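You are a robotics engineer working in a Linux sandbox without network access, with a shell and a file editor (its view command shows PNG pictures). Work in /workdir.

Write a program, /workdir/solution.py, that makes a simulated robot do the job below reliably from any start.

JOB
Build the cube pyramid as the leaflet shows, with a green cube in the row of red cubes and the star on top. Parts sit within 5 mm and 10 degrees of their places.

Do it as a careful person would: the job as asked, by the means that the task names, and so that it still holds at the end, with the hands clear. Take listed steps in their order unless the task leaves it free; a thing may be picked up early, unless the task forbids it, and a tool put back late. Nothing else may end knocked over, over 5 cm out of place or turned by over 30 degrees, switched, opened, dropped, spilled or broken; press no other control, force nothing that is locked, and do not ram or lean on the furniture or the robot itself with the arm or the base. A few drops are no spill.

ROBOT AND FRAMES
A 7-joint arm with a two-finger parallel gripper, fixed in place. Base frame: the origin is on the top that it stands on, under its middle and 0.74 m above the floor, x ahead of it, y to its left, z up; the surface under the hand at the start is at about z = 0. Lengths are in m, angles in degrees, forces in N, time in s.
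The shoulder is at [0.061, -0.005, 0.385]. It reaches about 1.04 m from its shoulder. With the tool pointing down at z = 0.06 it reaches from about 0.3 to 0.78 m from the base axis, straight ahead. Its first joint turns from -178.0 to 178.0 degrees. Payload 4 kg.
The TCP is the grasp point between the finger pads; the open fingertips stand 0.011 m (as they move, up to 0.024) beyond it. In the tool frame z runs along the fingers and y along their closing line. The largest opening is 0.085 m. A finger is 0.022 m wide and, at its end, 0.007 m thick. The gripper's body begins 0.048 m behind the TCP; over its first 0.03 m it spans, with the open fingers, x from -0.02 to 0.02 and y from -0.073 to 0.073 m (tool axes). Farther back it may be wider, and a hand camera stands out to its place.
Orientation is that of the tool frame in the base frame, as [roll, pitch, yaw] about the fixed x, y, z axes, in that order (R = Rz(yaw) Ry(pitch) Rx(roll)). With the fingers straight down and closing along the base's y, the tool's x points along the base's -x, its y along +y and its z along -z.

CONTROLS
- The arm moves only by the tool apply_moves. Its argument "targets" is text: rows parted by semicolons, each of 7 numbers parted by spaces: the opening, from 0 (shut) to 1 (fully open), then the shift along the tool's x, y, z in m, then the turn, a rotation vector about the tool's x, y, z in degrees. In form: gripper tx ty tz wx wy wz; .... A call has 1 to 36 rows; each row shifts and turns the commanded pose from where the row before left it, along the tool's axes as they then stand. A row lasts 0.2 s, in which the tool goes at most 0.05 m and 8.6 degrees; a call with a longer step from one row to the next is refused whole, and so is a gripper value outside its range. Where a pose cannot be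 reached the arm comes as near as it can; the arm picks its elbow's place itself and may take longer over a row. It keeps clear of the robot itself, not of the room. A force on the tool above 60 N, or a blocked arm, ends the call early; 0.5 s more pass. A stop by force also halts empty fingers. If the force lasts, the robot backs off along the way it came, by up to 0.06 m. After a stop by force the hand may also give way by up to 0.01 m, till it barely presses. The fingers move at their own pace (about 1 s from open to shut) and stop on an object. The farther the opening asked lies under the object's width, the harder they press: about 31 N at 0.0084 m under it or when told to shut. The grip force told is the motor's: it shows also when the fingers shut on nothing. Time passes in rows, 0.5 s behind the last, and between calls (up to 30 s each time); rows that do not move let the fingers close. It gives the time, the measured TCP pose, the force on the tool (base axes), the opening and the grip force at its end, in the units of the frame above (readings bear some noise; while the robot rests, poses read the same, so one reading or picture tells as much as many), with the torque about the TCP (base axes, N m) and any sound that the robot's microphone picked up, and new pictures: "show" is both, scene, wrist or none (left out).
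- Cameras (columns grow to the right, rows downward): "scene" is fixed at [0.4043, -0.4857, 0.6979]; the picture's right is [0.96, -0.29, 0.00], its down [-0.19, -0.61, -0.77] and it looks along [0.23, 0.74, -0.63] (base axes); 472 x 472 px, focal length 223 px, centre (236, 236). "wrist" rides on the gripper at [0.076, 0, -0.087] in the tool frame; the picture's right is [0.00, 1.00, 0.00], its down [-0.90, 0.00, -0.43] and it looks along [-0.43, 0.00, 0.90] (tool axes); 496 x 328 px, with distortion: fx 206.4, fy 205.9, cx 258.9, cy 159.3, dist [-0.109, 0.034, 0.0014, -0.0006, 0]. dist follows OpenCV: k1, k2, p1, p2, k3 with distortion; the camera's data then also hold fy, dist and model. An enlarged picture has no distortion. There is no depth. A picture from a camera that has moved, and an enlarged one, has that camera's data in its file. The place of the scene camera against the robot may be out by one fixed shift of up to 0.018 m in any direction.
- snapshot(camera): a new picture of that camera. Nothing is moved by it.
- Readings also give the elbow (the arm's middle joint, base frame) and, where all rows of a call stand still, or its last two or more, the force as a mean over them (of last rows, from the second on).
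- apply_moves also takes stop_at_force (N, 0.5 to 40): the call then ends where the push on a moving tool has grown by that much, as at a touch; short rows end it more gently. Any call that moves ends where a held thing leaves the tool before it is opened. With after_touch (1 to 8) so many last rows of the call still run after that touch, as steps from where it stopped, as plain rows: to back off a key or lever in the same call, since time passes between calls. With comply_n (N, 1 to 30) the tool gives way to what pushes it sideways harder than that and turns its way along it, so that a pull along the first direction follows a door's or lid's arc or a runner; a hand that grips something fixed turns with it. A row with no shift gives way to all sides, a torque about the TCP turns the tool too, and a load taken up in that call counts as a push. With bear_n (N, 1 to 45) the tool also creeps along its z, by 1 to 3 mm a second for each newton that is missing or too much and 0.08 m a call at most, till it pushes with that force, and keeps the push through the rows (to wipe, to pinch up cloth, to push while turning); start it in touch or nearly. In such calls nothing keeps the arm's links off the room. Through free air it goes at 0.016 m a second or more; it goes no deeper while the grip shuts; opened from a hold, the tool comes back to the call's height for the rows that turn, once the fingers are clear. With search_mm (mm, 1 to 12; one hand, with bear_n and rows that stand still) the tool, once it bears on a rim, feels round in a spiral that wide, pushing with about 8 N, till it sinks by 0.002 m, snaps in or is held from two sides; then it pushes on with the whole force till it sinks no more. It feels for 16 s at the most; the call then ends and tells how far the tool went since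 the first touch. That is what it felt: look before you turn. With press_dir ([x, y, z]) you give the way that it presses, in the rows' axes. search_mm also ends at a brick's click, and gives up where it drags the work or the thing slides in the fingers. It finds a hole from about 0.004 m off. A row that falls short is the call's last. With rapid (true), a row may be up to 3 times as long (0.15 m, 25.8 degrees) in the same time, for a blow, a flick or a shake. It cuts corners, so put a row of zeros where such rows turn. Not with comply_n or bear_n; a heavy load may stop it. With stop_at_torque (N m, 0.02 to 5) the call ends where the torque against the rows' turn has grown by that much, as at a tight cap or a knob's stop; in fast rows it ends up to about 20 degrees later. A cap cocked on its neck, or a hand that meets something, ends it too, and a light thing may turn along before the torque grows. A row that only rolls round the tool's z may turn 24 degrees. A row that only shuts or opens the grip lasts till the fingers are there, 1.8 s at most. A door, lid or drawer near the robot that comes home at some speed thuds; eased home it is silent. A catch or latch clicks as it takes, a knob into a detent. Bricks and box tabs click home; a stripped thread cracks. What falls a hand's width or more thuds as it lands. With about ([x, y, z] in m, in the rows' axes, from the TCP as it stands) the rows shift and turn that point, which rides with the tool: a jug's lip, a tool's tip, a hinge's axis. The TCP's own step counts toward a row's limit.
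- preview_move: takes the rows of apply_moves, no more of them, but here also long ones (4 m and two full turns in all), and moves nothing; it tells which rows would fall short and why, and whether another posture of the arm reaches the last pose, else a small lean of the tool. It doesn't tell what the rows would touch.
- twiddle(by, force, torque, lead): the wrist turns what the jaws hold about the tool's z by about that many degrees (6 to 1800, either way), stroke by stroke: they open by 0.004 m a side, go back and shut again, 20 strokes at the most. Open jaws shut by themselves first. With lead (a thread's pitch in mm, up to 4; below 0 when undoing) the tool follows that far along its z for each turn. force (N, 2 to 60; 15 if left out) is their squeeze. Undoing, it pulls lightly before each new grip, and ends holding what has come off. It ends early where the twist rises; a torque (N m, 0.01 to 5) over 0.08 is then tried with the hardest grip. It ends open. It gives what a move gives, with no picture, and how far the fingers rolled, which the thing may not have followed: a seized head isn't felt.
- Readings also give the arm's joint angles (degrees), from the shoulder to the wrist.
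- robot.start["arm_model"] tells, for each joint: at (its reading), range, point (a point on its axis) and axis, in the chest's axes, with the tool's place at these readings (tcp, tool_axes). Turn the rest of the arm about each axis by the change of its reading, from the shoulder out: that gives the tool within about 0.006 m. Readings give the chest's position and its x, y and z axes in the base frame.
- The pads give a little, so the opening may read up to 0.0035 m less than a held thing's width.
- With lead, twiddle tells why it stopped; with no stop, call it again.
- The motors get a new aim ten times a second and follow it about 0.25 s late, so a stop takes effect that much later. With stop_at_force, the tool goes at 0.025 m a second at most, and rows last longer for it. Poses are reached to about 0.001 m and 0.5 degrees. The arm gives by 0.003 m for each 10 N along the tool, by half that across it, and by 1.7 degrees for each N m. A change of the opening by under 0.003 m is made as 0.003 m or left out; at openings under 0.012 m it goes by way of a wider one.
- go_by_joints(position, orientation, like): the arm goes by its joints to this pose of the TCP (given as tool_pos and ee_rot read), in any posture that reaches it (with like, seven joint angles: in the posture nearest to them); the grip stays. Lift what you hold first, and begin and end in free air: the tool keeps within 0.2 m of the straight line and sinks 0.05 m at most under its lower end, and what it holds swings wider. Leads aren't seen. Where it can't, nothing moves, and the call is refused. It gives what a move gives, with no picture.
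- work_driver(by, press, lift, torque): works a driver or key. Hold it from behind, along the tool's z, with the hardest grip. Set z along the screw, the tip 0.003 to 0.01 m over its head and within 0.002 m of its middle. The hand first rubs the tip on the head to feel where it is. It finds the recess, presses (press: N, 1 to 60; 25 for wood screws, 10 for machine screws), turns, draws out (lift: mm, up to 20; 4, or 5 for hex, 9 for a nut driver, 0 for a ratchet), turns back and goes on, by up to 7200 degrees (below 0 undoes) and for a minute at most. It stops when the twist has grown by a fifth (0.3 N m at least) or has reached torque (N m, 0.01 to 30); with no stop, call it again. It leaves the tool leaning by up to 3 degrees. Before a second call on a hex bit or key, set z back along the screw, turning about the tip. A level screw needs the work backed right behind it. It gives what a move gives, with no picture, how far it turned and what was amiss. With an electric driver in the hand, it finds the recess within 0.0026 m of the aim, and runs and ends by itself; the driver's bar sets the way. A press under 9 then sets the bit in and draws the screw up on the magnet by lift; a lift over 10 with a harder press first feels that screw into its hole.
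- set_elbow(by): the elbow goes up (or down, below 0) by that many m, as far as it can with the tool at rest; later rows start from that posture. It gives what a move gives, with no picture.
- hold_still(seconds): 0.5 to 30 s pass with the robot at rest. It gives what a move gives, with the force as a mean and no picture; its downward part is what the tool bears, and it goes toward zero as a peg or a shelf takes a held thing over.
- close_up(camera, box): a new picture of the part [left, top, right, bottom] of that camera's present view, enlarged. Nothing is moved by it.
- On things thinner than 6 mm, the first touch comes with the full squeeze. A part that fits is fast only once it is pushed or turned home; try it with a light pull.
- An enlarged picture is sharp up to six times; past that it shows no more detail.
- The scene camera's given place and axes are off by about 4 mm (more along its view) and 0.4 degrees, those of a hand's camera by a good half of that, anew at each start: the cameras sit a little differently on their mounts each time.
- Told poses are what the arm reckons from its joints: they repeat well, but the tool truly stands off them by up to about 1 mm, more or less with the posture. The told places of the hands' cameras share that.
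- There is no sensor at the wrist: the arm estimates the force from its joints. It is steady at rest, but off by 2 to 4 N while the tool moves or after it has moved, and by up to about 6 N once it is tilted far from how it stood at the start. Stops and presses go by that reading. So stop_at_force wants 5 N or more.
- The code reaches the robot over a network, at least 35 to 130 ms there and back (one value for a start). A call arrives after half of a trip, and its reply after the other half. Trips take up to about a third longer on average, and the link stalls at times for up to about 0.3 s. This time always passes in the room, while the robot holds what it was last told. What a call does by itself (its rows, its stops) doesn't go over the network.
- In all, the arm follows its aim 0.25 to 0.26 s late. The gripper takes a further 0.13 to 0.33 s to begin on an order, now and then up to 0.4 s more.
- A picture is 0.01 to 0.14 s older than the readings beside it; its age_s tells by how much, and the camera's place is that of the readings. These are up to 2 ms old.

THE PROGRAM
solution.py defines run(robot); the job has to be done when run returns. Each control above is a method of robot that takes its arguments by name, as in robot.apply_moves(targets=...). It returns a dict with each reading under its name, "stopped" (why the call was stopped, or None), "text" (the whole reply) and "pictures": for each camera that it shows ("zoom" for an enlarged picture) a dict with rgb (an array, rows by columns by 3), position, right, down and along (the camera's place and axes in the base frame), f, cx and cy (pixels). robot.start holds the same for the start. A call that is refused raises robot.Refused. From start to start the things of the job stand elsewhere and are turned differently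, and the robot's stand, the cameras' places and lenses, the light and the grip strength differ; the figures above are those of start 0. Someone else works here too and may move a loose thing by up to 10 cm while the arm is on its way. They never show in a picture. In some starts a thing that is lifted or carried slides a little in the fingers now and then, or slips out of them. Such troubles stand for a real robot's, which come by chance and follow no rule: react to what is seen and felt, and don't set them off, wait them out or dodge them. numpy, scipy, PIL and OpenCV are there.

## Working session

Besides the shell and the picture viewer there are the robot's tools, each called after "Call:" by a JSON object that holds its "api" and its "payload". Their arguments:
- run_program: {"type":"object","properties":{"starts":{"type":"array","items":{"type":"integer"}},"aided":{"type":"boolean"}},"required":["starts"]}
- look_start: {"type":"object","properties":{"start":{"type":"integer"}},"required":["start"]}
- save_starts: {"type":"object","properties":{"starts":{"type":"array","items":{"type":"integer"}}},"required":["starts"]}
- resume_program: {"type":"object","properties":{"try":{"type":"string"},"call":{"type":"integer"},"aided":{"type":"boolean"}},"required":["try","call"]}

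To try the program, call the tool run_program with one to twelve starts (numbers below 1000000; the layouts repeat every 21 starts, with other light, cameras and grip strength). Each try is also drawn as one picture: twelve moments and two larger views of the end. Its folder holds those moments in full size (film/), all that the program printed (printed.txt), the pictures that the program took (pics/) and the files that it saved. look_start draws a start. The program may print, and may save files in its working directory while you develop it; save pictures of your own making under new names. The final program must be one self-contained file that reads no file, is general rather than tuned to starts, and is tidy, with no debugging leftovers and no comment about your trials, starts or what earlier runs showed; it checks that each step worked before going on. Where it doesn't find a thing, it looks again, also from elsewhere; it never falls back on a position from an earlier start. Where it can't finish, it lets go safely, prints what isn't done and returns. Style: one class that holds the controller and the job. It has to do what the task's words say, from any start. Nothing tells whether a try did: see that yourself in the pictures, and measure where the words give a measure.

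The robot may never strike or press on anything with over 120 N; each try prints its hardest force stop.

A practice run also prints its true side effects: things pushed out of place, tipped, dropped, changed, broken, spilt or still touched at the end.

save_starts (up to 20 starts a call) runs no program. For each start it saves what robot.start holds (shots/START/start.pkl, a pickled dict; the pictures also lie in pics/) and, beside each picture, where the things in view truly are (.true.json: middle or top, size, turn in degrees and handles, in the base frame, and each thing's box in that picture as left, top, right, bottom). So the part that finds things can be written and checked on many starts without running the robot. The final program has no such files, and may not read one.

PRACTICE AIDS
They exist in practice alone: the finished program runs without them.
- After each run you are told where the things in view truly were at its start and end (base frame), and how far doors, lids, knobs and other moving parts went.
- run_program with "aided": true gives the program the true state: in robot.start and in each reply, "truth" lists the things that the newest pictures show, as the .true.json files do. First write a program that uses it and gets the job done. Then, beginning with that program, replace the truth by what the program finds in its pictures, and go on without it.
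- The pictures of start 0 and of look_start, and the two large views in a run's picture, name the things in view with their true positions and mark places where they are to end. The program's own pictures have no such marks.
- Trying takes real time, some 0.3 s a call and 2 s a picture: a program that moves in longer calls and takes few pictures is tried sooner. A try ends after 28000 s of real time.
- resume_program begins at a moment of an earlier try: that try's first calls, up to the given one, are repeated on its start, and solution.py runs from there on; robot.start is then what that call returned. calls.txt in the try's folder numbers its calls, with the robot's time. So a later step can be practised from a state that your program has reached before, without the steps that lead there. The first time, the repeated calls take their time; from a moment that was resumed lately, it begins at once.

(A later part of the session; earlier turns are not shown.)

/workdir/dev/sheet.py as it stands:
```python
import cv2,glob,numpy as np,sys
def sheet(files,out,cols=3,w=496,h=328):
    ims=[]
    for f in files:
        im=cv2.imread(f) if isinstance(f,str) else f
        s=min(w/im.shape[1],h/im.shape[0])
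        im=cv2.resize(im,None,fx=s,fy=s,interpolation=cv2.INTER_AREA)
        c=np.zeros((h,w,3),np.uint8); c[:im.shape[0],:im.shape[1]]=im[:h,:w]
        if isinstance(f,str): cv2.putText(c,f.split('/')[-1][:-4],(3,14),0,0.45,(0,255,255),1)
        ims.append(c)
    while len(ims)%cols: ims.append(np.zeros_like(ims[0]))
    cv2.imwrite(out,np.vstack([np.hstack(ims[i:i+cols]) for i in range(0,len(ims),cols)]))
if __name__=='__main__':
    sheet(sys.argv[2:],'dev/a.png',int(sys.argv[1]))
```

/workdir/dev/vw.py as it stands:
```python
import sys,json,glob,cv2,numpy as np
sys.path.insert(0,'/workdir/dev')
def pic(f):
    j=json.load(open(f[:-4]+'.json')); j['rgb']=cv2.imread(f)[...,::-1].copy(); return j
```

View /workdir/dev/a.png

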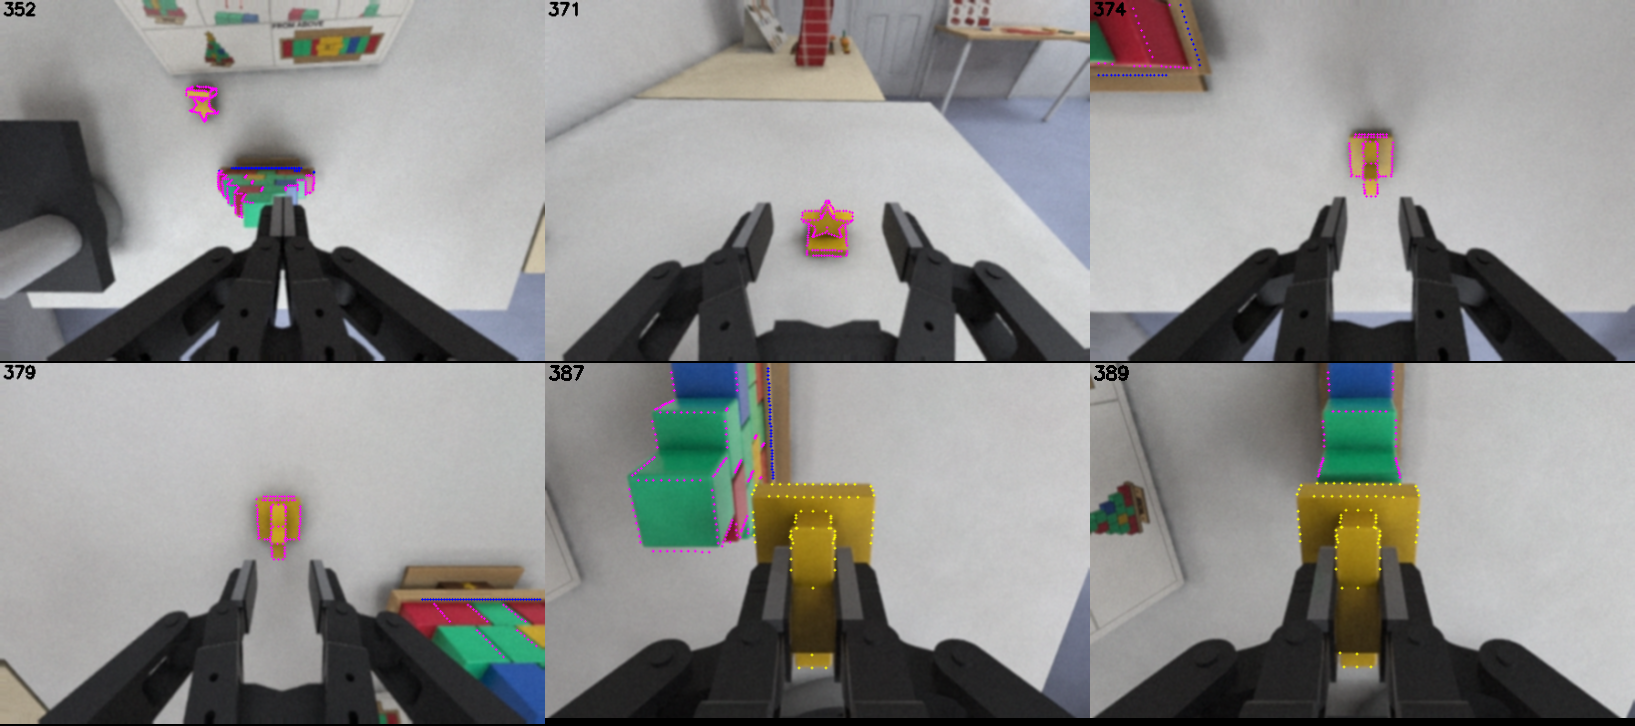

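```bash
cd /workdir/dev; grep -B14 "grip failed" ../runs/020_start1/log.txt | cut -c1-170; grep -E "PICK|SET DOWN|RELEASED|GONE|NEW|CHAOS" ../runs/020_start5/log.txt | tail -22 | cut -c1-140; grep -A14 "CHAOS drop yellow" ../runs/020_start3/log.txt | cut -c1-150; python3 rp.py 020_start3 1.5 363 366 >/dev/null
```

```text
[319 445s]  move 2 F [460.2, 249.5, 212.1] [-0.1, 0.1] err [0.2, -0.5, 0.8] j [36, 34, 6, 98, -4, 48, -28] e 732 w 35.9 f [0.3, -1.6, 4.1]
[319 445s]   lower ok to -1.0 at [0.1, -0.1, -0.0] in stand [0.1, -0.1, 198.0] f [0.3, -1.6, 4.1] [0.22, -0.11, 0.07]
[320 446s]  move 1  [460.2, 249.5, 212.1] [-0.1, 0.1] err [0.2, -0.5, 0.8] j [36, 34, 6, 98, -4, 48, -28] e 732 w 49.7 f [-0.1, -1.8, 3.3]
[321 448s]  move 6  [459.7, 250.2, 289.8] [-0.1, 0.1] err [-0.3, 0.2, 0.5] j [36, 28, 6, 92, -3, 60, -29] e 756 w 49.7 f [0.1, 0.4, 0.8]
[322 448s]   RELEASED seen [-0.2, 0.4, 198.0] 0.3 tilt 0.0 span 0.19 filled 15
[322 448s] PICK yellow*@[620.9, 241.2, 31.5] yaw 144.5 tilt 0.0 for star
[324 451s]  move 12  [620.9, 240.8, 127.8] [-35.2, -0.1] err [0.0, -0.4, -0.2] j [29, 57, 13, 68, -14, 56, -50] e 613 w 32.7 f [-0.1, -1.3, 2.9]
[326 453s]  move 3  [621.0, 242.3, 128.1] [-36.2, -0.1] err [0.2, 0.4, 0.1] j [30, 57, 14, 68, -14, 56, -51] e 613 w 32.7 f [0.7, -0.9, 1.1]
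[327 456s]  move 16 F [620.9, 241.9, 49.9] [-36.2, -0.1] err [0.1, -0.0, -0.1] j [29, 64, 12, 69, -15, 49, -50] e 568 w 32.7 f [-1.3, -1.4, 1.4]
[328 458s]  move 1  [620.8, 241.9, 49.9] [-36.2, -0.1] err [0.0, -0.0, -0.1] j [29, 64, 12, 69, -15, 49, -50] e 568 w 0.0 f [-1.3, -1.5, 1.5]
[329 459s]  move 1  [620.8, 241.9, 49.9] [-36.2, -0.1] err [0.0, -0.0, -0.1] j [29, 64, 12, 69, -15, 49, -50] e 568 w 32.1 f [-1.2, -1.4, 1.4]
[330 461s]  move 6  [620.8, 242.1, 127.6] [-36.2, -0.1] err [0.0, 0.2, -0.4] j [30, 57, 13, 68, -14, 56, -51] e 613 w 32.1 f [1.3, 1.6, 0.4]
[331 461s]   GONE yellow*@[620.8, 241.9, 31.5] yaw 143.7 tilt 0.0
[331 461s]   NEW yellow*@[567.9, 157.6, 31.5] yaw 142.2 tilt 0.0
[331 461s] TROUBLE in pick the grip failed
[249 346s] PICK green@[107.4, 361.2, 18.0] yaw 20.5 tilt 0.0 for green cube 1 of row 3
[267 374s]   RELEASED seen [-36.7, 0.7, 126.0] -1.1 tilt 0.0 span 0.2 filled 10
[267 374s] PICK green@[554.8, 54.5, 18.0] yaw 65.9 tilt 0.0 for green cube 2 of row 3
[286 399s]   RELEASED seen [0.2, 0.4, 126.0] 1.7 tilt 0.0 span 0.21 filled 11
[286 399s] PICK blue@[460.3, 76.0, 18.0] yaw 10.4 tilt 0.0 for blue cube 3 of row 3
[305 423s]   RELEASED seen [37.9, 0.1, 126.0] 0.9 tilt 0.0 span 0.2 filled 12
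[305 423s] PICK red@[787.6, 137.2, 18.0] yaw 32.6 tilt 0.0 for red cube 1 of row 4
[314 438s] CHAOS drop red  [412.7, 180.9, 207.9] in stand [52.8, -69.2, 207.9] filled 12
[319 445s]   GONE yellow*@[411.8, 154.6, 31.5] yaw 77.5 tilt 0.0
[319 445s]   NEW red@[410.5, 162.9, 18.0] yaw 58.7 tilt 0.0
[319 445s]   NEW yellow@[403.0, 115.7, 18.0] yaw 70.9 tilt 0.0
[358 515s] PICK red@[410.5, 162.9, 18.0] yaw 58.7 tilt 0.0 for red cube 1 of row 4
[361 521s]   GONE yellow@[403.0, 115.7, 18.0] yaw 70.9 tilt 0.0
[361 521s]   NEW yellow*@[401.2, 118.3, 31.5] yaw 78.6 tilt 0.0
[375 542s]   RELEASED seen [-18.2, 0.1, 162.0] 0.5 tilt 0.0 span 0.2 filled 13
[375 542s] PICK green@[657.5, 444.3, 18.0] yaw 11.7 tilt 0.0 for green cube 2 of row 4
[394 568s]   RELEASED seen [18.5, 0.2, 162.0] -0.2 tilt 0.0 span 0.2 filled 14
[394 568s] PICK green@[-42.0, 418.2, 18.0] yaw 31.1 tilt 0.0 for green cube 1 of row 5
[411 594s]   RELEASED seen [-0.5, 0.7, 198.0] 0.3 tilt 0.0 span 0.2 filled 15
[411 594s] PICK yellow*@[401.2, 118.3, 31.5] yaw 78.6 tilt 0.0 for star
[418 606s] CHAOS drop yellow star [400.6, 115.7, 69.7] in stand [40.5, -134.4, 69.7] filled 15
[435 626s]   RELEASED seen [-0.4, 0.7, 239.5] -0.1 tilt 0.0 span 0.22 filled 16
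[355 498s] CHAOS drop yellow star [409.8, 189.5, 280.1] in stand [-0.3, -60.6, 280.1] filled 15
[357 500s] TROUBLE in follow the part slipped out of the fingers
[357 500s] SEARCH missing 1
[359 504s]  move 17  [410.1, 189.4, 359.8] [98.4, 11.8] err [0.2, -0.7, -0.2] j [-31, 35, -80, 100, 27, 68, 45] e 734 w 0.0 f [-1.3, 1.6, 0.1]
[360 504s]   NEW yellow*@[462.3, 196.7, 31.5] yaw 42.1 tilt 0.0
[360 504s] PICK yellow*@[462.3, 196.7, 31.5] yaw 42.1 tilt 0.0 for None
[362 508s]  move 12  [441.6, 177.7, 128.9] [42.0, 30.1] err [0.4, 0.0, -0.1] j [11, 40, -6, 139, 22, -27, 6] e 710 w 21.9 f [-1.9, 1.5, 0.7]
[363 508s]   GONE yellow*@[462.3, 196.7, 31.5] yaw 42.1 tilt 0.0
[363 508s]   NEW yellow*@[469.6, 204.0, 16.7] yaw 118.5 tilt 101.8
[363 508s] TROUBLE in pick there is no room to grip the part
[365 514s]  move 10  [467.7, 169.2, 110.4] [86.4, 20.0] err [0.2, -0.7, -0.2] j [-24, 57, -52, 114, 53, 28, 29] e 616 w 21.9 f [-1.2, 2.5, 0.1]
[366 514s] TROUBLE in choose no part can be had for the star
[368 518s]  move 5  [468.0, 170.1, 110.4] [86.4, 20.0] err [0.4, 0.1, -0.3] j [-24, 57, -51, 113, 53, 28, 29] e 616 w 21.9 f [-1.7, 1.7, 0.7]
[369 518s] TROUBLE in choose no part can be had for the star
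[371 522s]  move 5  [468.0, 170.0, 110.4] [86.4, 20.0] err [0.3, 0.2, 0.0] j [-24, 57, -51, 113, 53, 28, 29] e 616 w 21.9 f [-1.7, 1.8, 0.8]
```

View /workdir/dev/a.png

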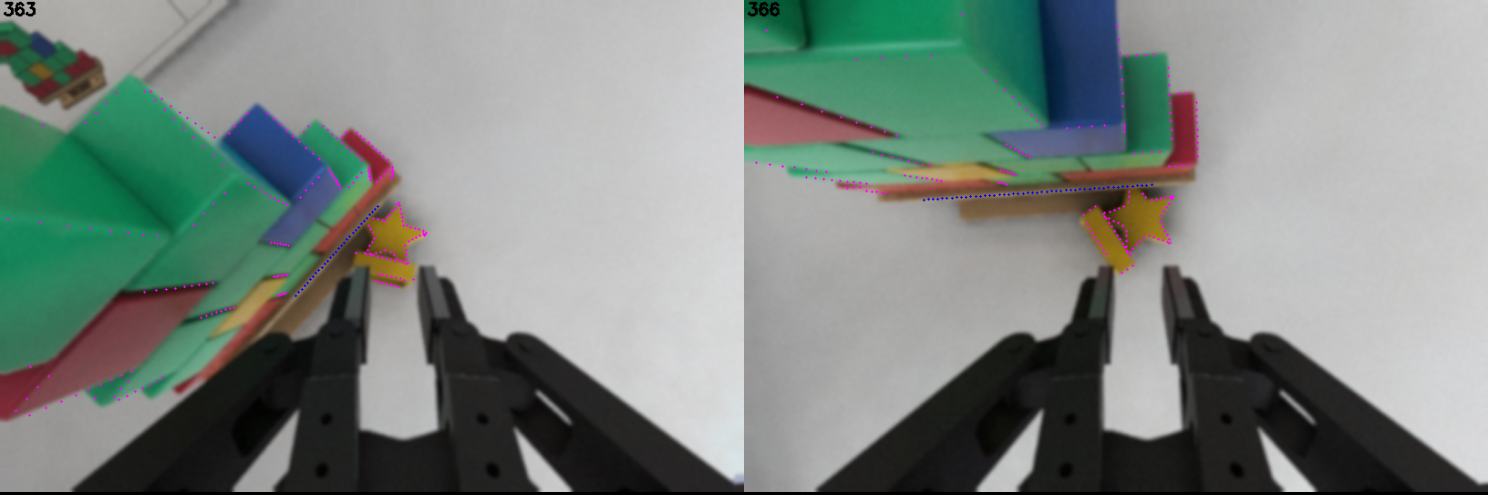

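```bash
cd /workdir/dev; ls; wc -l p1_head.py p2_vision.py p3_arm.py p4_job.py; cat build.sh; cat p1_head.py
```

```text
a.png
b.png
ba.py
ba2.py
ba3.py
ba4.py
ba5.py
build.sh
c1.py
chaos.py
col.py
dev
dist.py
leaf.npy
leafT.npy
lib.py
m_scene_0.png
m_scene_12.png
m_scene_18.png
m_scene_6.png
m_wrist_0.png
m_wrist_18.png
m_wrist_9.png
meas.py
mont.py
o4.txt
old
p1_head.py
p2_vision.py
p3_arm.py
p4_job.py
probe.py
rp.py
runs
sheet.py
shots
sol.py
summ.sh
t1.py
t10.py
t11.py
t12.py
t2.py
t20.py
t21.py
t22.py
t23.py
t24.py
t25.py
t26.py
t27.py
t28.py
t3.py
t30.py
t31.py
t32.py
t33.py
t34.py
t35.py
t36.py
t4.py
t5.py
t6.py
t7.py
t8.py
t9.py
tail.py
vw.py
x0.npy
  443 p1_head.py
  201 p2_vision.py
  175 p3_arm.py
  689 p4_job.py
 1508 total
#!/bin/sh
cd /workdir/dev
cat p1_head.py p2_vision.py p3_arm.py p4_job.py > sol.py
if [ "$1" = final ]; then cp sol.py ../solution.py; else cat sol.py tail.py $1 > ../solution.py; fi
"""Build the leaflet's cube pyramid on its stand and put the star on top.

Every part is found by its colour, fitted as a 3D model to the edges in the wrist camera's
pictures, gripped where the hand has room, measured again in the fingers and set down against
the stand as the same picture shows it. Poses are 4x4 matrices; lengths are in metres.
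"""
import functools
import itertools
from types import SimpleNamespace as Record

import cv2
import numpy as np
from scipy.linalg import block_diag
from scipy.ndimage import map_coordinates
from scipy.spatial import ConvexHull
from scipy.spatial.transform import Rotation

RED, GREEN, BLUE, YELLOW, WOOD = 1, 2, 3, 4, 5
COLOUR_NAMES = {RED: "red", GREEN: "green", BLUE: "blue", YELLOW: "yellow"}

# The leaflet's rows, from the bottom up and from left to right as seen from the front.
ROWS = [
    [RED, RED, GREEN, RED, RED],
    [GREEN, YELLOW, GREEN, GREEN],
    [GREEN, GREEN, BLUE],
    [RED, GREEN],
    [GREEN],
]

# Coloured spots of the leaflet's print: colour, way right of its middle, way up from its foot.
LEAFLET_PRINT = [
    (RED, 0.078, 0.201), (RED, 0.021, 0.207), (RED, -0.03, 0.227), (RED, -0.074, 0.232),
    (RED, -0.064, 0.139), (RED, 0.026, 0.044), (RED, 0.175, 0.044), (GREEN, 0.052, 0.044),
    (GREEN, -0.097, 0.048), (GREEN, 0.049, 0.226), (GREEN, 0.05, 0.14), (GREEN, -0.041, 0.138),
    (GREEN, 0.158, 0.044), (GREEN, 0.163, 0.233), (BLUE, 0.142, 0.045), (BLUE, -0.14, 0.169),
    (YELLOW, 0.101, 0.044), (YELLOW, 0.15, 0.136),
]
LEAFLET_LEAN = np.radians(30)

CUBE = 0.036
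CUBE_ROUND = 0.0015
PITCH = 0.0375
TRAY_OUTER = (0.0978, 0.0239)
TRAY_INNER = (0.0929, 0.0189)
TRAY_FLOOR = 0.036
TRAY_RIM = 0.0425
STAR_BASE = 0.0436
STAR_BASE_HEIGHT = 0.012
STAR_SOCKET = 0.008
STAR_HEIGHT = 0.063
STAR_RADIUS = 0.028
STAR_THICKNESS = 0.0124

SHOULDER = np.array([0.06, 0.0, 0.385])
UPPER_ARM, FOREARM, HAND_LENGTH = 0.4208, 0.314, 0.3095
MOST_ROLL = np.radians(140)
FULL_OPENING = 0.0853
RELEASE = 0.014
LIFT = 0.078
NEAR = 0.28
TOUCH_FORCE = 10
MOST_STEPS = 90
MOST_SETBACKS = 8
HELD_BOX = [125, 85, 395, 265]
AHEAD_BOX = [94, 0, 424, 220]

# Ways to grip: the TCP's shift from the part's middle along the tool's axes, and the spare opening.
FULL_GRIPS = [Record(shift=(0, 0, -0.015), spare=0.02, cost=0.0), Record(shift=(0, 0, -0.015), spare=0.01, cost=0.2)]
EDGE_GRIPS = [Record(shift=(x, 0, -0.024), spare=0.01, cost=1.2) for x in (-0.006, 0.006)]

# Where a close fit is tried, jam after jam: ahead of the hand and to its left, in mm. The rounded
# edge of the star's base makes it look a little farther from the camera than it is.
GAP_NUDGES = [(0, 0), (1, 0), (-1, 0), (2, 0), (-2, 0)]
TRAY_NUDGES = [(0, 0), (0, 0.7), (0, -0.7), (0, 1.4), (0, -1.4), (1.5, 0), (-1.5, 0)]
SOCKET_NUDGES = [(-0.6, 0), (-1.3, 0), (0.1, 0), (-0.6, 0.6), (-0.6, -0.6), (-2, 0), (0.8, 0), (0.1, 0.6),
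                 (-1.3, -0.6), (0.1, -0.6), (-1.3, 0.6), (-0.6, 1.2), (-0.6, -1.2)]

# How far a pose may be off, along and about its own axes.
FLAT = np.array([0.004, 0.004, 0, 0, 0, 0.1])
FREE = np.array([0.004, 0.004, 0.004, 0.15, 0.15, 0.15])
MOUNT_ERROR = np.array([0.0025, 0.0025, 0.0035, 0.004, 0.004, 0.004])
READING_ERROR = np.array([0.0001, 0.0001, 0.0006, 0.001, 0.001, 0.0006])
POSTURE_ERROR = np.array([0.0003, 0.0003, 0, 0, 0, 0.001])

X, Y, UP = np.eye(3)


# Geometry

def make_pose(position=(0, 0, 0), rotation=None):
    pose = np.eye(4)
    pose[:3, 3] = position
    if rotation is not None:
        pose[:3, :3] = rotation
    return pose


def turn(axis, angle):
    return cv2.Rodrigues(np.eye(3)["xyz".index(axis)] * float(angle))[0]


def flat_pose(x, y, z, yaw):
    return make_pose((x, y, z), turn("z", yaw))


def twist_pose(twist):
    return make_pose(twist[:3], cv2.Rodrigues(twist[3:])[0])


def tool_pose(position, heading, lean=0.0):
    """The tool with its camera side toward the heading and its fingers leaning that way."""
    return make_pose(position, turn("z", heading) @ np.diag([1.0, -1, -1]) @ turn("y", lean))


def tool_state(pose):
    """A tool pose as x, y, z, heading and lean."""
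    return np.array([*pose[:3, 3], np.arctan2(pose[0, 1], -pose[1, 1]),
                     np.arctan2(pose[2, 0], -pose[2, 2])])


def shifted(pose, shift):
    return make_pose(pose[:3, 3] + shift, pose[:3, :3])


def blend(start, end, share):
    """The pose that share of the way from one pose to another."""
    rotation = Rotation.from_matrix(start[:3, :3].T @ end[:3, :3]).as_rotvec()
    return make_pose(start[:3, 3] + share * (end[:3, 3] - start[:3, 3]),
                     (Rotation.from_matrix(start[:3, :3]) * Rotation.from_rotvec(share * rotation)).as_matrix())


def carry(pose, points):
    return points @ pose[:3, :3].T + pose[:3, 3]


def yaw_of(pose):
    return np.arctan2(pose[1, 0], pose[0, 0])


def bearing_of(point):
    return np.arctan2(point[1] - SHOULDER[1], point[0] - SHOULDER[0])


def wrap(angle, period=2 * np.pi):
    return (angle + period / 2) % period - period / 2


def angle_between(a, b):
    return Rotation.from_matrix(a[:3, :3].T @ b[:3, :3]).magnitude()


def distance(a, b):
    return np.linalg.norm(a[:3, 3] - b[:3, 3])


def convex(points):
    """A convex solid: its corners and the outward planes of its faces."""
    points = np.asarray(points, float)
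    return Record(corners=points, planes=np.unique(ConvexHull(points).equations.round(6), axis=0))


def block(xs, ys, zs):
    return convex(list(itertools.product(xs, ys, zs)))


def moved(solids, pose):
    result = []
    for solid in solids:
        normals = solid.planes[:, :3] @ pose[:3, :3].T
        planes = np.c_[normals, solid.planes[:, 3] - normals @ pose[:3, 3]]
        result.append(Record(corners=carry(pose, solid.corners), planes=planes))
    return result


def packed(solids):
    """The solids as two arrays, each solid filled up to twelve corners and eight planes."""
    corners = np.array([np.resize(solid.corners, (12, 3)) for solid in solids])
    return Record(corners=np.dstack([corners, np.ones(corners.shape[:2])]),
                  planes=np.array([np.resize(solid.planes, (8, 4)) for solid in solids]))


def separation(pack, pose, other):
    """A lower bound of the gap between the pack at the pose and the other; below 0 if they meet."""
    def beyond(planes, corners):
        heights = corners.swapaxes(0, 1).reshape(-1, 4) @ planes.swapaxes(0, 1).reshape(-1, 4).T
        return heights.reshape(12, len(corners), 8, len(planes)).min(0).max(1)

    return np.maximum(beyond(other.planes, pack.corners @ pose.T),
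                      beyond(pack.planes @ np.linalg.inv(pose), other.corners).T).min()


def hidden(points, eye, solids, margin=0.0):
    """Which points have one of the solids, grown by the margin, between them and the eye."""
    result = np.zeros(len(points), bool)
    for solid in solids:
        height = points @ solid.planes[:, :3].T + solid.planes[:, 3] - margin
        rise = (eye - points) @ solid.planes[:, :3].T
        crossing = -height / np.where(np.abs(rise) < 1e-12, 1e-12, rise)
        enter = np.where(rise < -1e-12, crossing, 0).max(1)
        leave = np.where(rise >= -1e-12, crossing, 1).min(1)
        result |= np.maximum(enter, 0) < np.minimum(leave, 1)
    return result


def ring_edges(corners):
    return list(zip(corners, np.roll(corners, -1, axis=0)))


def rectangle(half_x, half_y, z):
    return np.array([(-half_x, -half_y, z), (half_x, -half_y, z),
                     (half_x, half_y, z), (-half_x, half_y, z)])


def prism_edges(bottom, top):
    return ring_edges(bottom) + ring_edges(top) + list(zip(bottom, top))


def make_shape(solids, edges, **details):
    """A model made of convex solids, with points strewn along its edges and through its core."""
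    points, tangents = [], []
    for start, end in edges:
        length = np.linalg.norm(end - start)
        for share in np.linspace(0.14, 0.86, max(2, round(length / 0.004))):
            points.append(start + share * (end - start))
            tangents.append((end - start) / length)
    core = [0.375 * (a + b) + 0.25 * solid.corners.mean(0) for solid in solids
            for a, b in itertools.combinations_with_replacement(solid.corners, 2)]
    return Record(solids=solids, points=np.array(points), tangents=np.array(tangents),
                  core=np.array(core), **details)


def cube_shape():
    half = CUBE / 2
    edges = prism_edges(rectangle(half, half, -half), rectangle(half, half, half))
    return make_shape([block(*[(-half, half)] * 3)], edges, height=CUBE, symmetry=4,
                      rests=[make_pose(half * UP)],
                      holds=[Record(centre=np.zeros(3), axis=Y, width=CUBE)])


def star_shape():
    """The topper about its middle, with the star's faces across y."""
    half, foot = STAR_BASE / 2, -STAR_HEIGHT / 2
    bottom, top = rectangle(half, half, foot), rectangle(half, half, foot + STAR_BASE_HEIGHT)
    hub = np.array([0, 0, STAR_HEIGHT / 2 - STAR_RADIUS])
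    angles = np.arange(10) * np.pi / 5
    radii = STAR_RADIUS * np.tile([1.0, 0.45], 5)
    outline = hub + np.c_[np.sin(angles), np.zeros(10), np.cos(angles)] * radii[:, None]
    across = np.array([0, STAR_THICKNESS / 2, 0])
    solids = [convex([*bottom, *top])]
    for tip in range(0, 10, 2):
        kite = np.array([hub, outline[tip - 1], outline[tip], outline[tip + 1]])
        solids.append(convex([*(kite - across), *(kite + across)]))
    edges = prism_edges(bottom, top) + prism_edges(outline - across, outline + across)
    corners = np.vstack([solid.corners for solid in solids])
    rests = [make_pose(-foot * UP)]
    for lying in (turn("x", np.radians(106.6)), turn("y", np.radians(83))):
        rests.append(make_pose(-(corners @ lying[2]).min() * UP, lying))
    holds = [Record(centre=hub, axis=Y, width=STAR_THICKNESS),
             Record(centre=outline[2] * UP, axis=X, width=2 * outline[2, 0])]
    return make_shape(solids, edges, height=STAR_HEIGHT, symmetry=2, rests=rests, holds=holds)


def stand_shape():
    """The stand on the table: x runs along the row, and the front faces -y."""
    (long, wide), (inner_long, inner_wide) = TRAY_OUTER, TRAY_INNER
    solids = [block((-long, long), (-wide, wide), (0.031, TRAY_RIM)),
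              block((-0.072, 0.072), (-0.04, 0.04), (0.0, 0.007)),
              block((-0.032, 0.032), (-0.018, 0.018), (0.007, 0.031))]
    edges = (ring_edges(rectangle(long, wide, TRAY_RIM))
             + ring_edges(rectangle(inner_long, inner_wide, TRAY_RIM)))
    return make_shape(solids, edges)


def finger_reach(opening):
    """How far the fingertips stand beyond the TCP; they swing on links as the hand opens."""
    link = 0.0572
    return 0.0243 - link + np.sqrt(link ** 2 - (opening / 2 - 0.005) ** 2)


def finger_solids(opening):
    """The fingers, their links and the palm, in the tool frame."""
    gap, tip = opening / 2, finger_reach(opening)
    pad = [(gap, tip), (gap + 0.0075, tip), (gap + 0.0145, tip - 0.006),
           (gap + 0.0145, tip - 0.04), (gap, tip - 0.04)]
    links = [(gap, tip - 0.038), (gap + 0.0145, tip - 0.038), (gap + 0.031, tip - 0.044),
             (0.063 + 0.26 * gap, -0.082), (0.066, -0.095), (0.006, -0.08)]
    solids = [block((-0.02, 0.02), (-0.03, 0.03), (-0.105, -0.048))]
    for side in (-1, 1):
        for outline, half in ((pad, 0.011), (links, 0.02)):
            solids.append(convex([(x, side * y, z) for x in (-half, half) for y, z in outline]))
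    return solids


def hand_solids(opening):
    """The fingers with the gripper's body, the wrist and the cameras, in the tool frame."""
    return finger_solids(opening) + [
        block((-0.042, 0.042), (-0.042, 0.042), (-0.26, -0.095)),
        block((-0.05, 0.05), (-0.06, 0.06), (-0.36, -0.26)),
        block((0.03, 0.1), (-0.015, 0.015), (-0.127, -0.08)),
        block((-0.056, -0.03), (-0.021, 0.021), (-0.123, -0.082)),
        block((0.03, 0.081), (-0.048, 0.048), (-0.17, -0.136))]


@functools.cache
def hand_pack(opening):
    return packed(hand_solids(opening))


CUBE_SHAPE, STAR_SHAPE, STAND_SHAPE = cube_shape(), star_shape(), stand_shape()
ARM_LINKS = [packed([block((0.15, UPPER_ARM + 0.04), (-0.05, 0.05), (-0.045, 0.045))]),
             packed([block((-FOREARM, 0.0), (-0.05, 0.05), (-0.045, 0.045))])]
ROBOT_BODY = [block((-0.11, 0.11), (-0.11, 0.11), (0.0, 0.07)),
              block((-0.115, 0.125), (-0.145, 0.225), (0.065, 0.105)),
              block((0.0, 0.12), (-0.06, 0.06), (0.1, 0.4)),
              block((-0.09, -0.02), (0.13, 0.2), (0.1, 0.8)),
              block((-0.08, 0.04), (0.07, 0.26), (0.78, 0.9))]
ROBOT_PACK = packed(ROBOT_BODY)
TABLE = block((-2, 2), (-2, 2), (-0.1, 0.0))
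LEAFLET_CARD = convex([(x, y, z) for x in (-0.215, 0.215)
                       for y, z in ((-0.005, 0.0), (0.148, 0.265), (0.2, 0.0))])
LEAFLET_ROOM = [convex([(x, y, z) for x in (-0.222, 0.222)
                        for y, z in ((-0.018, 0.0), (0.142, 0.277), (0.21, 0.277), (0.21, 0.0))]),
                block((-2, 2), (0.2, 1), (0, 2))]


# Pictures

def white_balanced(rgb):
    """The picture scaled so that the commonest bright tint, the table's, is white."""
    image = rgb.astype(np.float32)
    pixels = image[::4, ::4].reshape(-1, 3) + 1
    pixels = pixels[pixels.mean(1) >= np.percentile(pixels.mean(1), 45)]
    tints = pixels / pixels.mean(1, keepdims=True)
    near = np.linalg.norm(tints - 1, axis=1) < 0.26
    if near.sum() < 50:
        return image / 200
    for radius in (0.1, 0.05, 0.03):
        offsets = np.linalg.norm(tints - np.median(tints[near], axis=0), axis=1)
        near = offsets <= max(radius, np.percentile(offsets, 1))
    return image / np.median(pixels[near], axis=0)


def colour_labels(image):
    hue, saturation, value = cv2.split(cv2.cvtColor(image, cv2.COLOR_RGB2HSV))
    labels = np.zeros(hue.shape, np.uint8)
    labels[(saturation > 0.22) & ((hue > 320) | (hue < 8))] = RED
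    labels[(saturation > 0.22) & (hue > 125) & (hue < 180)] = GREEN
    labels[(saturation > 0.36) & (hue > 200) & (hue < 245)] = BLUE
    labels[(saturation > 0.22) & (hue > 18) & (hue < 42)] = WOOD
    labels[(saturation > np.where(hue > 42, 0.33, 0.55)) & (hue > 39) & (hue < 65)] = YELLOW
    labels[value < 0.16] = 0
    return labels


def camera_pose(picture):
    axes = np.array([picture["right"], picture["down"], picture["along"]]).T
    return make_pose(picture["position"], Rotation.from_matrix(axes).as_matrix())


def make_view(picture):
    """A picture without distortion, with its colour labels and its camera's pose."""
    image = white_balanced(picture["rgb"])
    centre = np.array([picture["cx"], picture["cy"]]) - 0.5
    valid = np.ones(image.shape[:2], np.uint8)
    if picture.get("dist") is not None:
        lens = np.array([[picture["f"], 0, centre[0]], [0, picture["fy"], centre[1]], [0, 0, 1]])
        border = np.array([image.shape[1], image.shape[0]]) // 20
        centre = centre + border
        ideal = np.array([[picture["f"], 0, centre[0]], [0, picture["f"], centre[1]], [0, 0, 1]])
        size = (int(image.shape[1] + 2 * border[0]), int(image.shape[0] + 2 * border[1]))
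        maps = cv2.initUndistortRectifyMap(lens, np.array(picture["dist"], float), None, ideal,
                                           size, cv2.CV_32FC1)
        image = cv2.remap(image, *maps, cv2.INTER_LINEAR, borderMode=cv2.BORDER_REPLICATE)
        valid = cv2.remap(valid, *maps, cv2.INTER_NEAREST)
    image = cv2.GaussianBlur(image, (0, 0), 0.7)
    return Record(image=image, labels=colour_labels(image) * valid, valid=valid > 0,
                  pose=camera_pose(picture), f=picture["f"], centre=centre, hand=[])


def project(view, points):
    local = (points - view.pose[:3, 3]) @ view.pose[:3, :3]
    return local[..., :2] / np.maximum(local[..., 2:], 1e-3) * view.f + view.centre


def pixel_rays(view, pixels):
    flat = (np.atleast_2d(pixels) - view.centre) / view.f
    return np.c_[flat, np.ones(len(flat))] @ view.pose[:3, :3].T


def on_level(view, pixels, z):
    """Where the pixels' rays meet the level z."""
    rays, eye = pixel_rays(view, pixels), view.pose[:3, 3]
    return eye + rays * ((z - eye[2]) / np.minimum(rays[:, 2], -1e-6))[:, None]


def values_at(array, pixels):
    """The array's values at the pixels, and zero outside it."""
    cols, rows = np.moveaxis(np.round(np.clip(pixels, -1, 1e4)).astype(int), -1, 0)
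    inside = (cols >= 0) & (rows >= 0) & (cols < array.shape[1]) & (rows < array.shape[0])
    return np.where(inside, array[rows * inside, cols * inside], array.dtype.type(0))


def silhouette(view, corner_sets):
    mask = np.zeros(view.labels.shape, np.uint8)
    for corners in corner_sets:
        pixels = np.clip(project(view, corners), -2e4, 2e4)
        hull = cv2.convexHull(np.round(pixels * 8).astype(np.int32))
        cv2.fillConvexPoly(mask, hull, 1, shift=3)
    return mask > 0


def outline_of(view, shape, pose):
    return silhouette(view, [carry(pose, solid.corners) for solid in shape.solids])


def blobs(mask, least):
    """The mask's connected patches of at least that many pixels, the largest first."""
    count, index, stats, _ = cv2.connectedComponentsWithStats(mask.astype(np.uint8), None, 4)
    areas = stats[:, cv2.CC_STAT_AREA]
    return [index == i for i in np.argsort(-areas) if i > 0 and areas[i] >= least]


def middle_of(mask):
    moments = cv2.moments(mask.astype(np.uint8), True)
    return np.array([moments["m10"], moments["m01"]]) / max(moments["m00"], 1)


def match_outline(view, shape, blob, known, rests, yaws):
    """The pose, among turns of the resting poses, whose outline covers the blob best."""
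    best = (0.0, None)
    middle = middle_of(blob)
    for rest, yaw in itertools.product(rests, yaws):
        level = max(rest[2, 3], CUBE / 2)
        aim = on_level(view, middle, level)[0]
        pose = flat_pose(aim[0], aim[1], 0, yaw) @ rest
        outline = outline_of(view, shape, pose) & known
        if outline.any():
            pose = shifted(pose, aim - on_level(view, middle_of(outline), level)[0])
            outline = outline_of(view, shape, pose) & known
            share = np.count_nonzero(outline & blob) / np.count_nonzero(outline | blob)
            if share > best[0]:
                best = (share, pose)
    return best
```

```bash
cd /workdir/dev; cat p3_arm.py
```

```text
# Arm and plans

def pose_from(reply):
    return make_pose(reply["tool_pos"], Rotation.from_euler("xyz", reply["ee_rot"], True).as_matrix())


def link_poses(tool):
    """The upper arm and the forearm, elbow up, for a tool pose; None if it is out of reach."""
    wrist = tool[:3, 3] - HAND_LENGTH * tool[:3, 2]
    span = np.linalg.norm(wrist - SHOULDER)
    if not 0.255 < span < 0.727:
        return None
    rise = np.arcsin((wrist - SHOULDER)[2] / span)
    upper = rise + np.arccos((UPPER_ARM ** 2 + span ** 2 - FOREARM ** 2) / (2 * UPPER_ARM * span))
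    lower = rise - np.arccos((FOREARM ** 2 + span ** 2 - UPPER_ARM ** 2) / (2 * FOREARM * span))
    swing = turn("z", bearing_of(wrist))
    links = make_pose(SHOULDER, swing @ turn("y", -upper)), make_pose(wrist, swing @ turn("y", -lower))
    return links if links[1][:3, 0] @ tool[:3, 2] > np.cos(np.radians(110)) else None


def wrist_roll(tool):
    """How far the tool's heading is turned from the way that the arm points."""
    return wrap(tool_state(tool)[3] - bearing_of(tool[:3, 3] - HAND_LENGTH * tool[:3, 2]))


def clearance(tool, hand, room):
    """How far hand and arm stay from the room, and the hand from the robot; -1 if out of reach."""
    links = link_poses(tool)
    if links is None:
        return -1.0
    return min(separation(hand, tool, ROBOT_PACK),
               *(separation(pack, pose, room) for pack, pose in zip([hand, *ARM_LINKS], [tool, *links])))


def backed_off(tool, rise=LIFT):
    """The tool drawn back and up by that height, halfway between its axis and the vertical."""
    way = UP - tool[:3, 2]
    return shifted(tool, way * rise / way[2])


def has_room(tool, opening, room):
    """Whether the open hand can go in to the tool pose and out again."""
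    return all(clearance(backed_off(tool, rise), hand_pack(opening), room) > 0.002 + 0.05 * rise
               for rise in np.linspace(0, LIFT, 5))


def steps_between(start, end, stride, swing):
    """Poses from one tool pose to another, at most a stride and a swing apart."""
    count = int(max(distance(start, end) / stride, angle_between(start, end) / swing)) + 1
    return [blend(start, end, share) for share in np.arange(1, count + 1) / count]


def poses_along(states, stride, swing):
    """Tool poses along a line of tool states, with a pause at each corner."""
    poses = []
    for start, end in itertools.pairwise(states):
        change = end - start
        count = np.ceil(max(np.linalg.norm(change[:3]) / stride, np.linalg.norm(change[3:]) / swing))
        for share in np.r_[0, np.arange(1, count + 1) / count] if count else []:
            state = start + share * change
            poses.append(tool_pose(state[:3], *state[3:]))
    return poses


def routes(start, end):
    """Lines of tool states from one state to another, the lower and straighter ones first."""
    for radius, share in [(None, 0.5), *itertools.product((0.45, 0.33, 0.6), (0.5, 0, 1))]:
        for height in (0.0, 0.16, 0.22, 0.3, 0.38):
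            first, last = start.copy(), end.copy()
            first[2], last[2] = max(start[2], height), max(end[2], height)
            middle = []
            if radius:
                bearing = (bearing_of(start) + bearing_of(end)) / 2
                middle = [np.r_[(SHOULDER + radius * turn("z", bearing) @ X)[:2], max(first[2], last[2]),
                                (start + share * (end - start))[3:]]]
            yield [start, first, *middle, last, end]


def row_text(poses, opening):
    """The rows that lead through the poses, in the form that apply_moves takes."""
    rows = []
    for start, end in itertools.pairwise(poses):
        step = np.linalg.inv(start) @ end
        numbers = [opening / FULL_OPENING, *step[:3, 3], *Rotation.from_matrix(step[:3, :3]).as_rotvec(True)]
        rows.append(" ".join(f"{number:.6f}" for number in numbers))
    return "; ".join(rows)


def righted(shape, pose):
    """The same pose, but for a cube with its axes renamed so that z points most nearly up."""
    if shape is not CUBE_SHAPE:
        return pose
    top = np.abs(pose[2, :3]).argmax()
    x, z = pose[:3, (top + 1) % 3], pose[:3, top] * np.sign(pose[2, top])
    return make_pose(pose[:3, 3], np.c_[x, np.cross(z, x), z])


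def alike_poses(shape, pose):
    return [pose @ flat_pose(0, 0, 0, 2 * np.pi * i / shape.symmetry) for i in range(shape.symmetry)]


def grasp_choices(part, plain):
    """The ways to grip a part, the upright, square, deep and roomy ones first; or only plain ones.

    A cube squares itself between the closing fingers if the hand is not too skew to it.
    """
    leans = np.radians(range(-20, 21, 5) if plain else range(-55, 80, 5))
    skews = np.radians([0] if plain else range(-18, 19, 6))
    choices = []
    for rank, hold in enumerate(part.shape.holds[:1] if plain else part.shape.holds):
        for pose in alike_poses(part.shape, part.pose):
            axis = pose[:3, :3] @ hold.axis
            heading = np.arctan2(axis[1], axis[0]) - np.pi / 2
            cost = rank + 0.05 * wrap(heading - bearing_of(pose[:3, 3])) ** 2
            if abs(axis[2]) < 0.5:
                choices += [(cost + abs(lean) + 4 * abs(skew) + way.cost, pose, hold, heading, lean, skew, way)
                            for lean in leans for skew in skews for way in FULL_GRIPS + EDGE_GRIPS * (not plain)]
    for _, pose, hold, heading, lean, skew, way in sorted(choices, key=lambda choice: choice[0]):
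        tool = tool_pose(carry(pose, hold.centre) + 0.006 * abs(np.sin(lean)) * UP, heading + skew, lean)
        tool = tool @ make_pose(way.shift)
        if abs(wrist_roll(tool)) < MOST_ROLL and link_poses(tool):
            yield Record(tool=tool, part_pose=pose, hold=hold,
                         opening=min(hold.width + 0.03 * abs(skew) + way.spare, FULL_OPENING))


def grip_of(grasp):
    """The part's pose in the tool frame once the closing fingers have squared it."""
    grip = np.linalg.inv(grasp.tool) @ grasp.part_pose
    grip[:3, :3] = Rotation.align_vectors(-Y, grip[:3, :3] @ grasp.hold.axis)[0].as_matrix() @ grip[:3, :3]
    grip[1, 3] = 0
    return grip


def can_rest(rest, grasp):
    """Whether the hand stays level and off the table with the gripped part in a resting pose."""
    tool = rest @ np.linalg.inv(grasp.grip)
    return (tool[2, 2] < -0.2 and abs(tool[2, 1]) < 0.15
            and separation(hand_pack(grasp.hold.width + RELEASE), tool, packed([TABLE])) > 0.003)


def pyramid_slots():
    """The places of the parts in the stand's frame, in the leaflet's order.

    The lip is how deep a part has to go into a close fit: the tray, or the star's own socket.
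    """
    slots, below = [], []
    for level, colours in enumerate(ROWS):
        height = TRAY_FLOOR + (level + 0.5) * CUBE
        below = [Record(name=f"{COLOUR_NAMES[colour]} cube {i + 1} of row {level + 1}", colour=colour,
                        shape=CUBE_SHAPE, rests_on=below[i:i + 2], part=None,
                        lip=0.0 if level else TRAY_RIM - TRAY_FLOOR,
                        pose=flat_pose((i - (len(colours) - 1) / 2) * PITCH, 0, height, 0))
                 for i, colour in enumerate(colours)]
        slots += below if level else [below[i] for i in (0, 1, 4, 3, 2)]
    seat = shifted(below[0].pose, (CUBE / 2 - STAR_SOCKET + STAR_HEIGHT / 2) * UP)
    return slots + [Record(name="star", colour=YELLOW, shape=STAR_SHAPE, rests_on=below, part=None,
                           lip=STAR_SOCKET, pose=seat)]


def suits(part, slot):
    return part.colour == slot.colour and part.shape is slot.shape


def solids_of(parts):
    return [solid for part in parts for solid in moved(part.shape.solids, part.pose)]


def neighbours(parts, others):
    return [part for part in parts if any(0 < distance(part.pose, other.pose) < 0.1 for other in others)]


def without(parts, *left_out):
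    return [part for part in parts if all(part is not other for other in left_out)]
```

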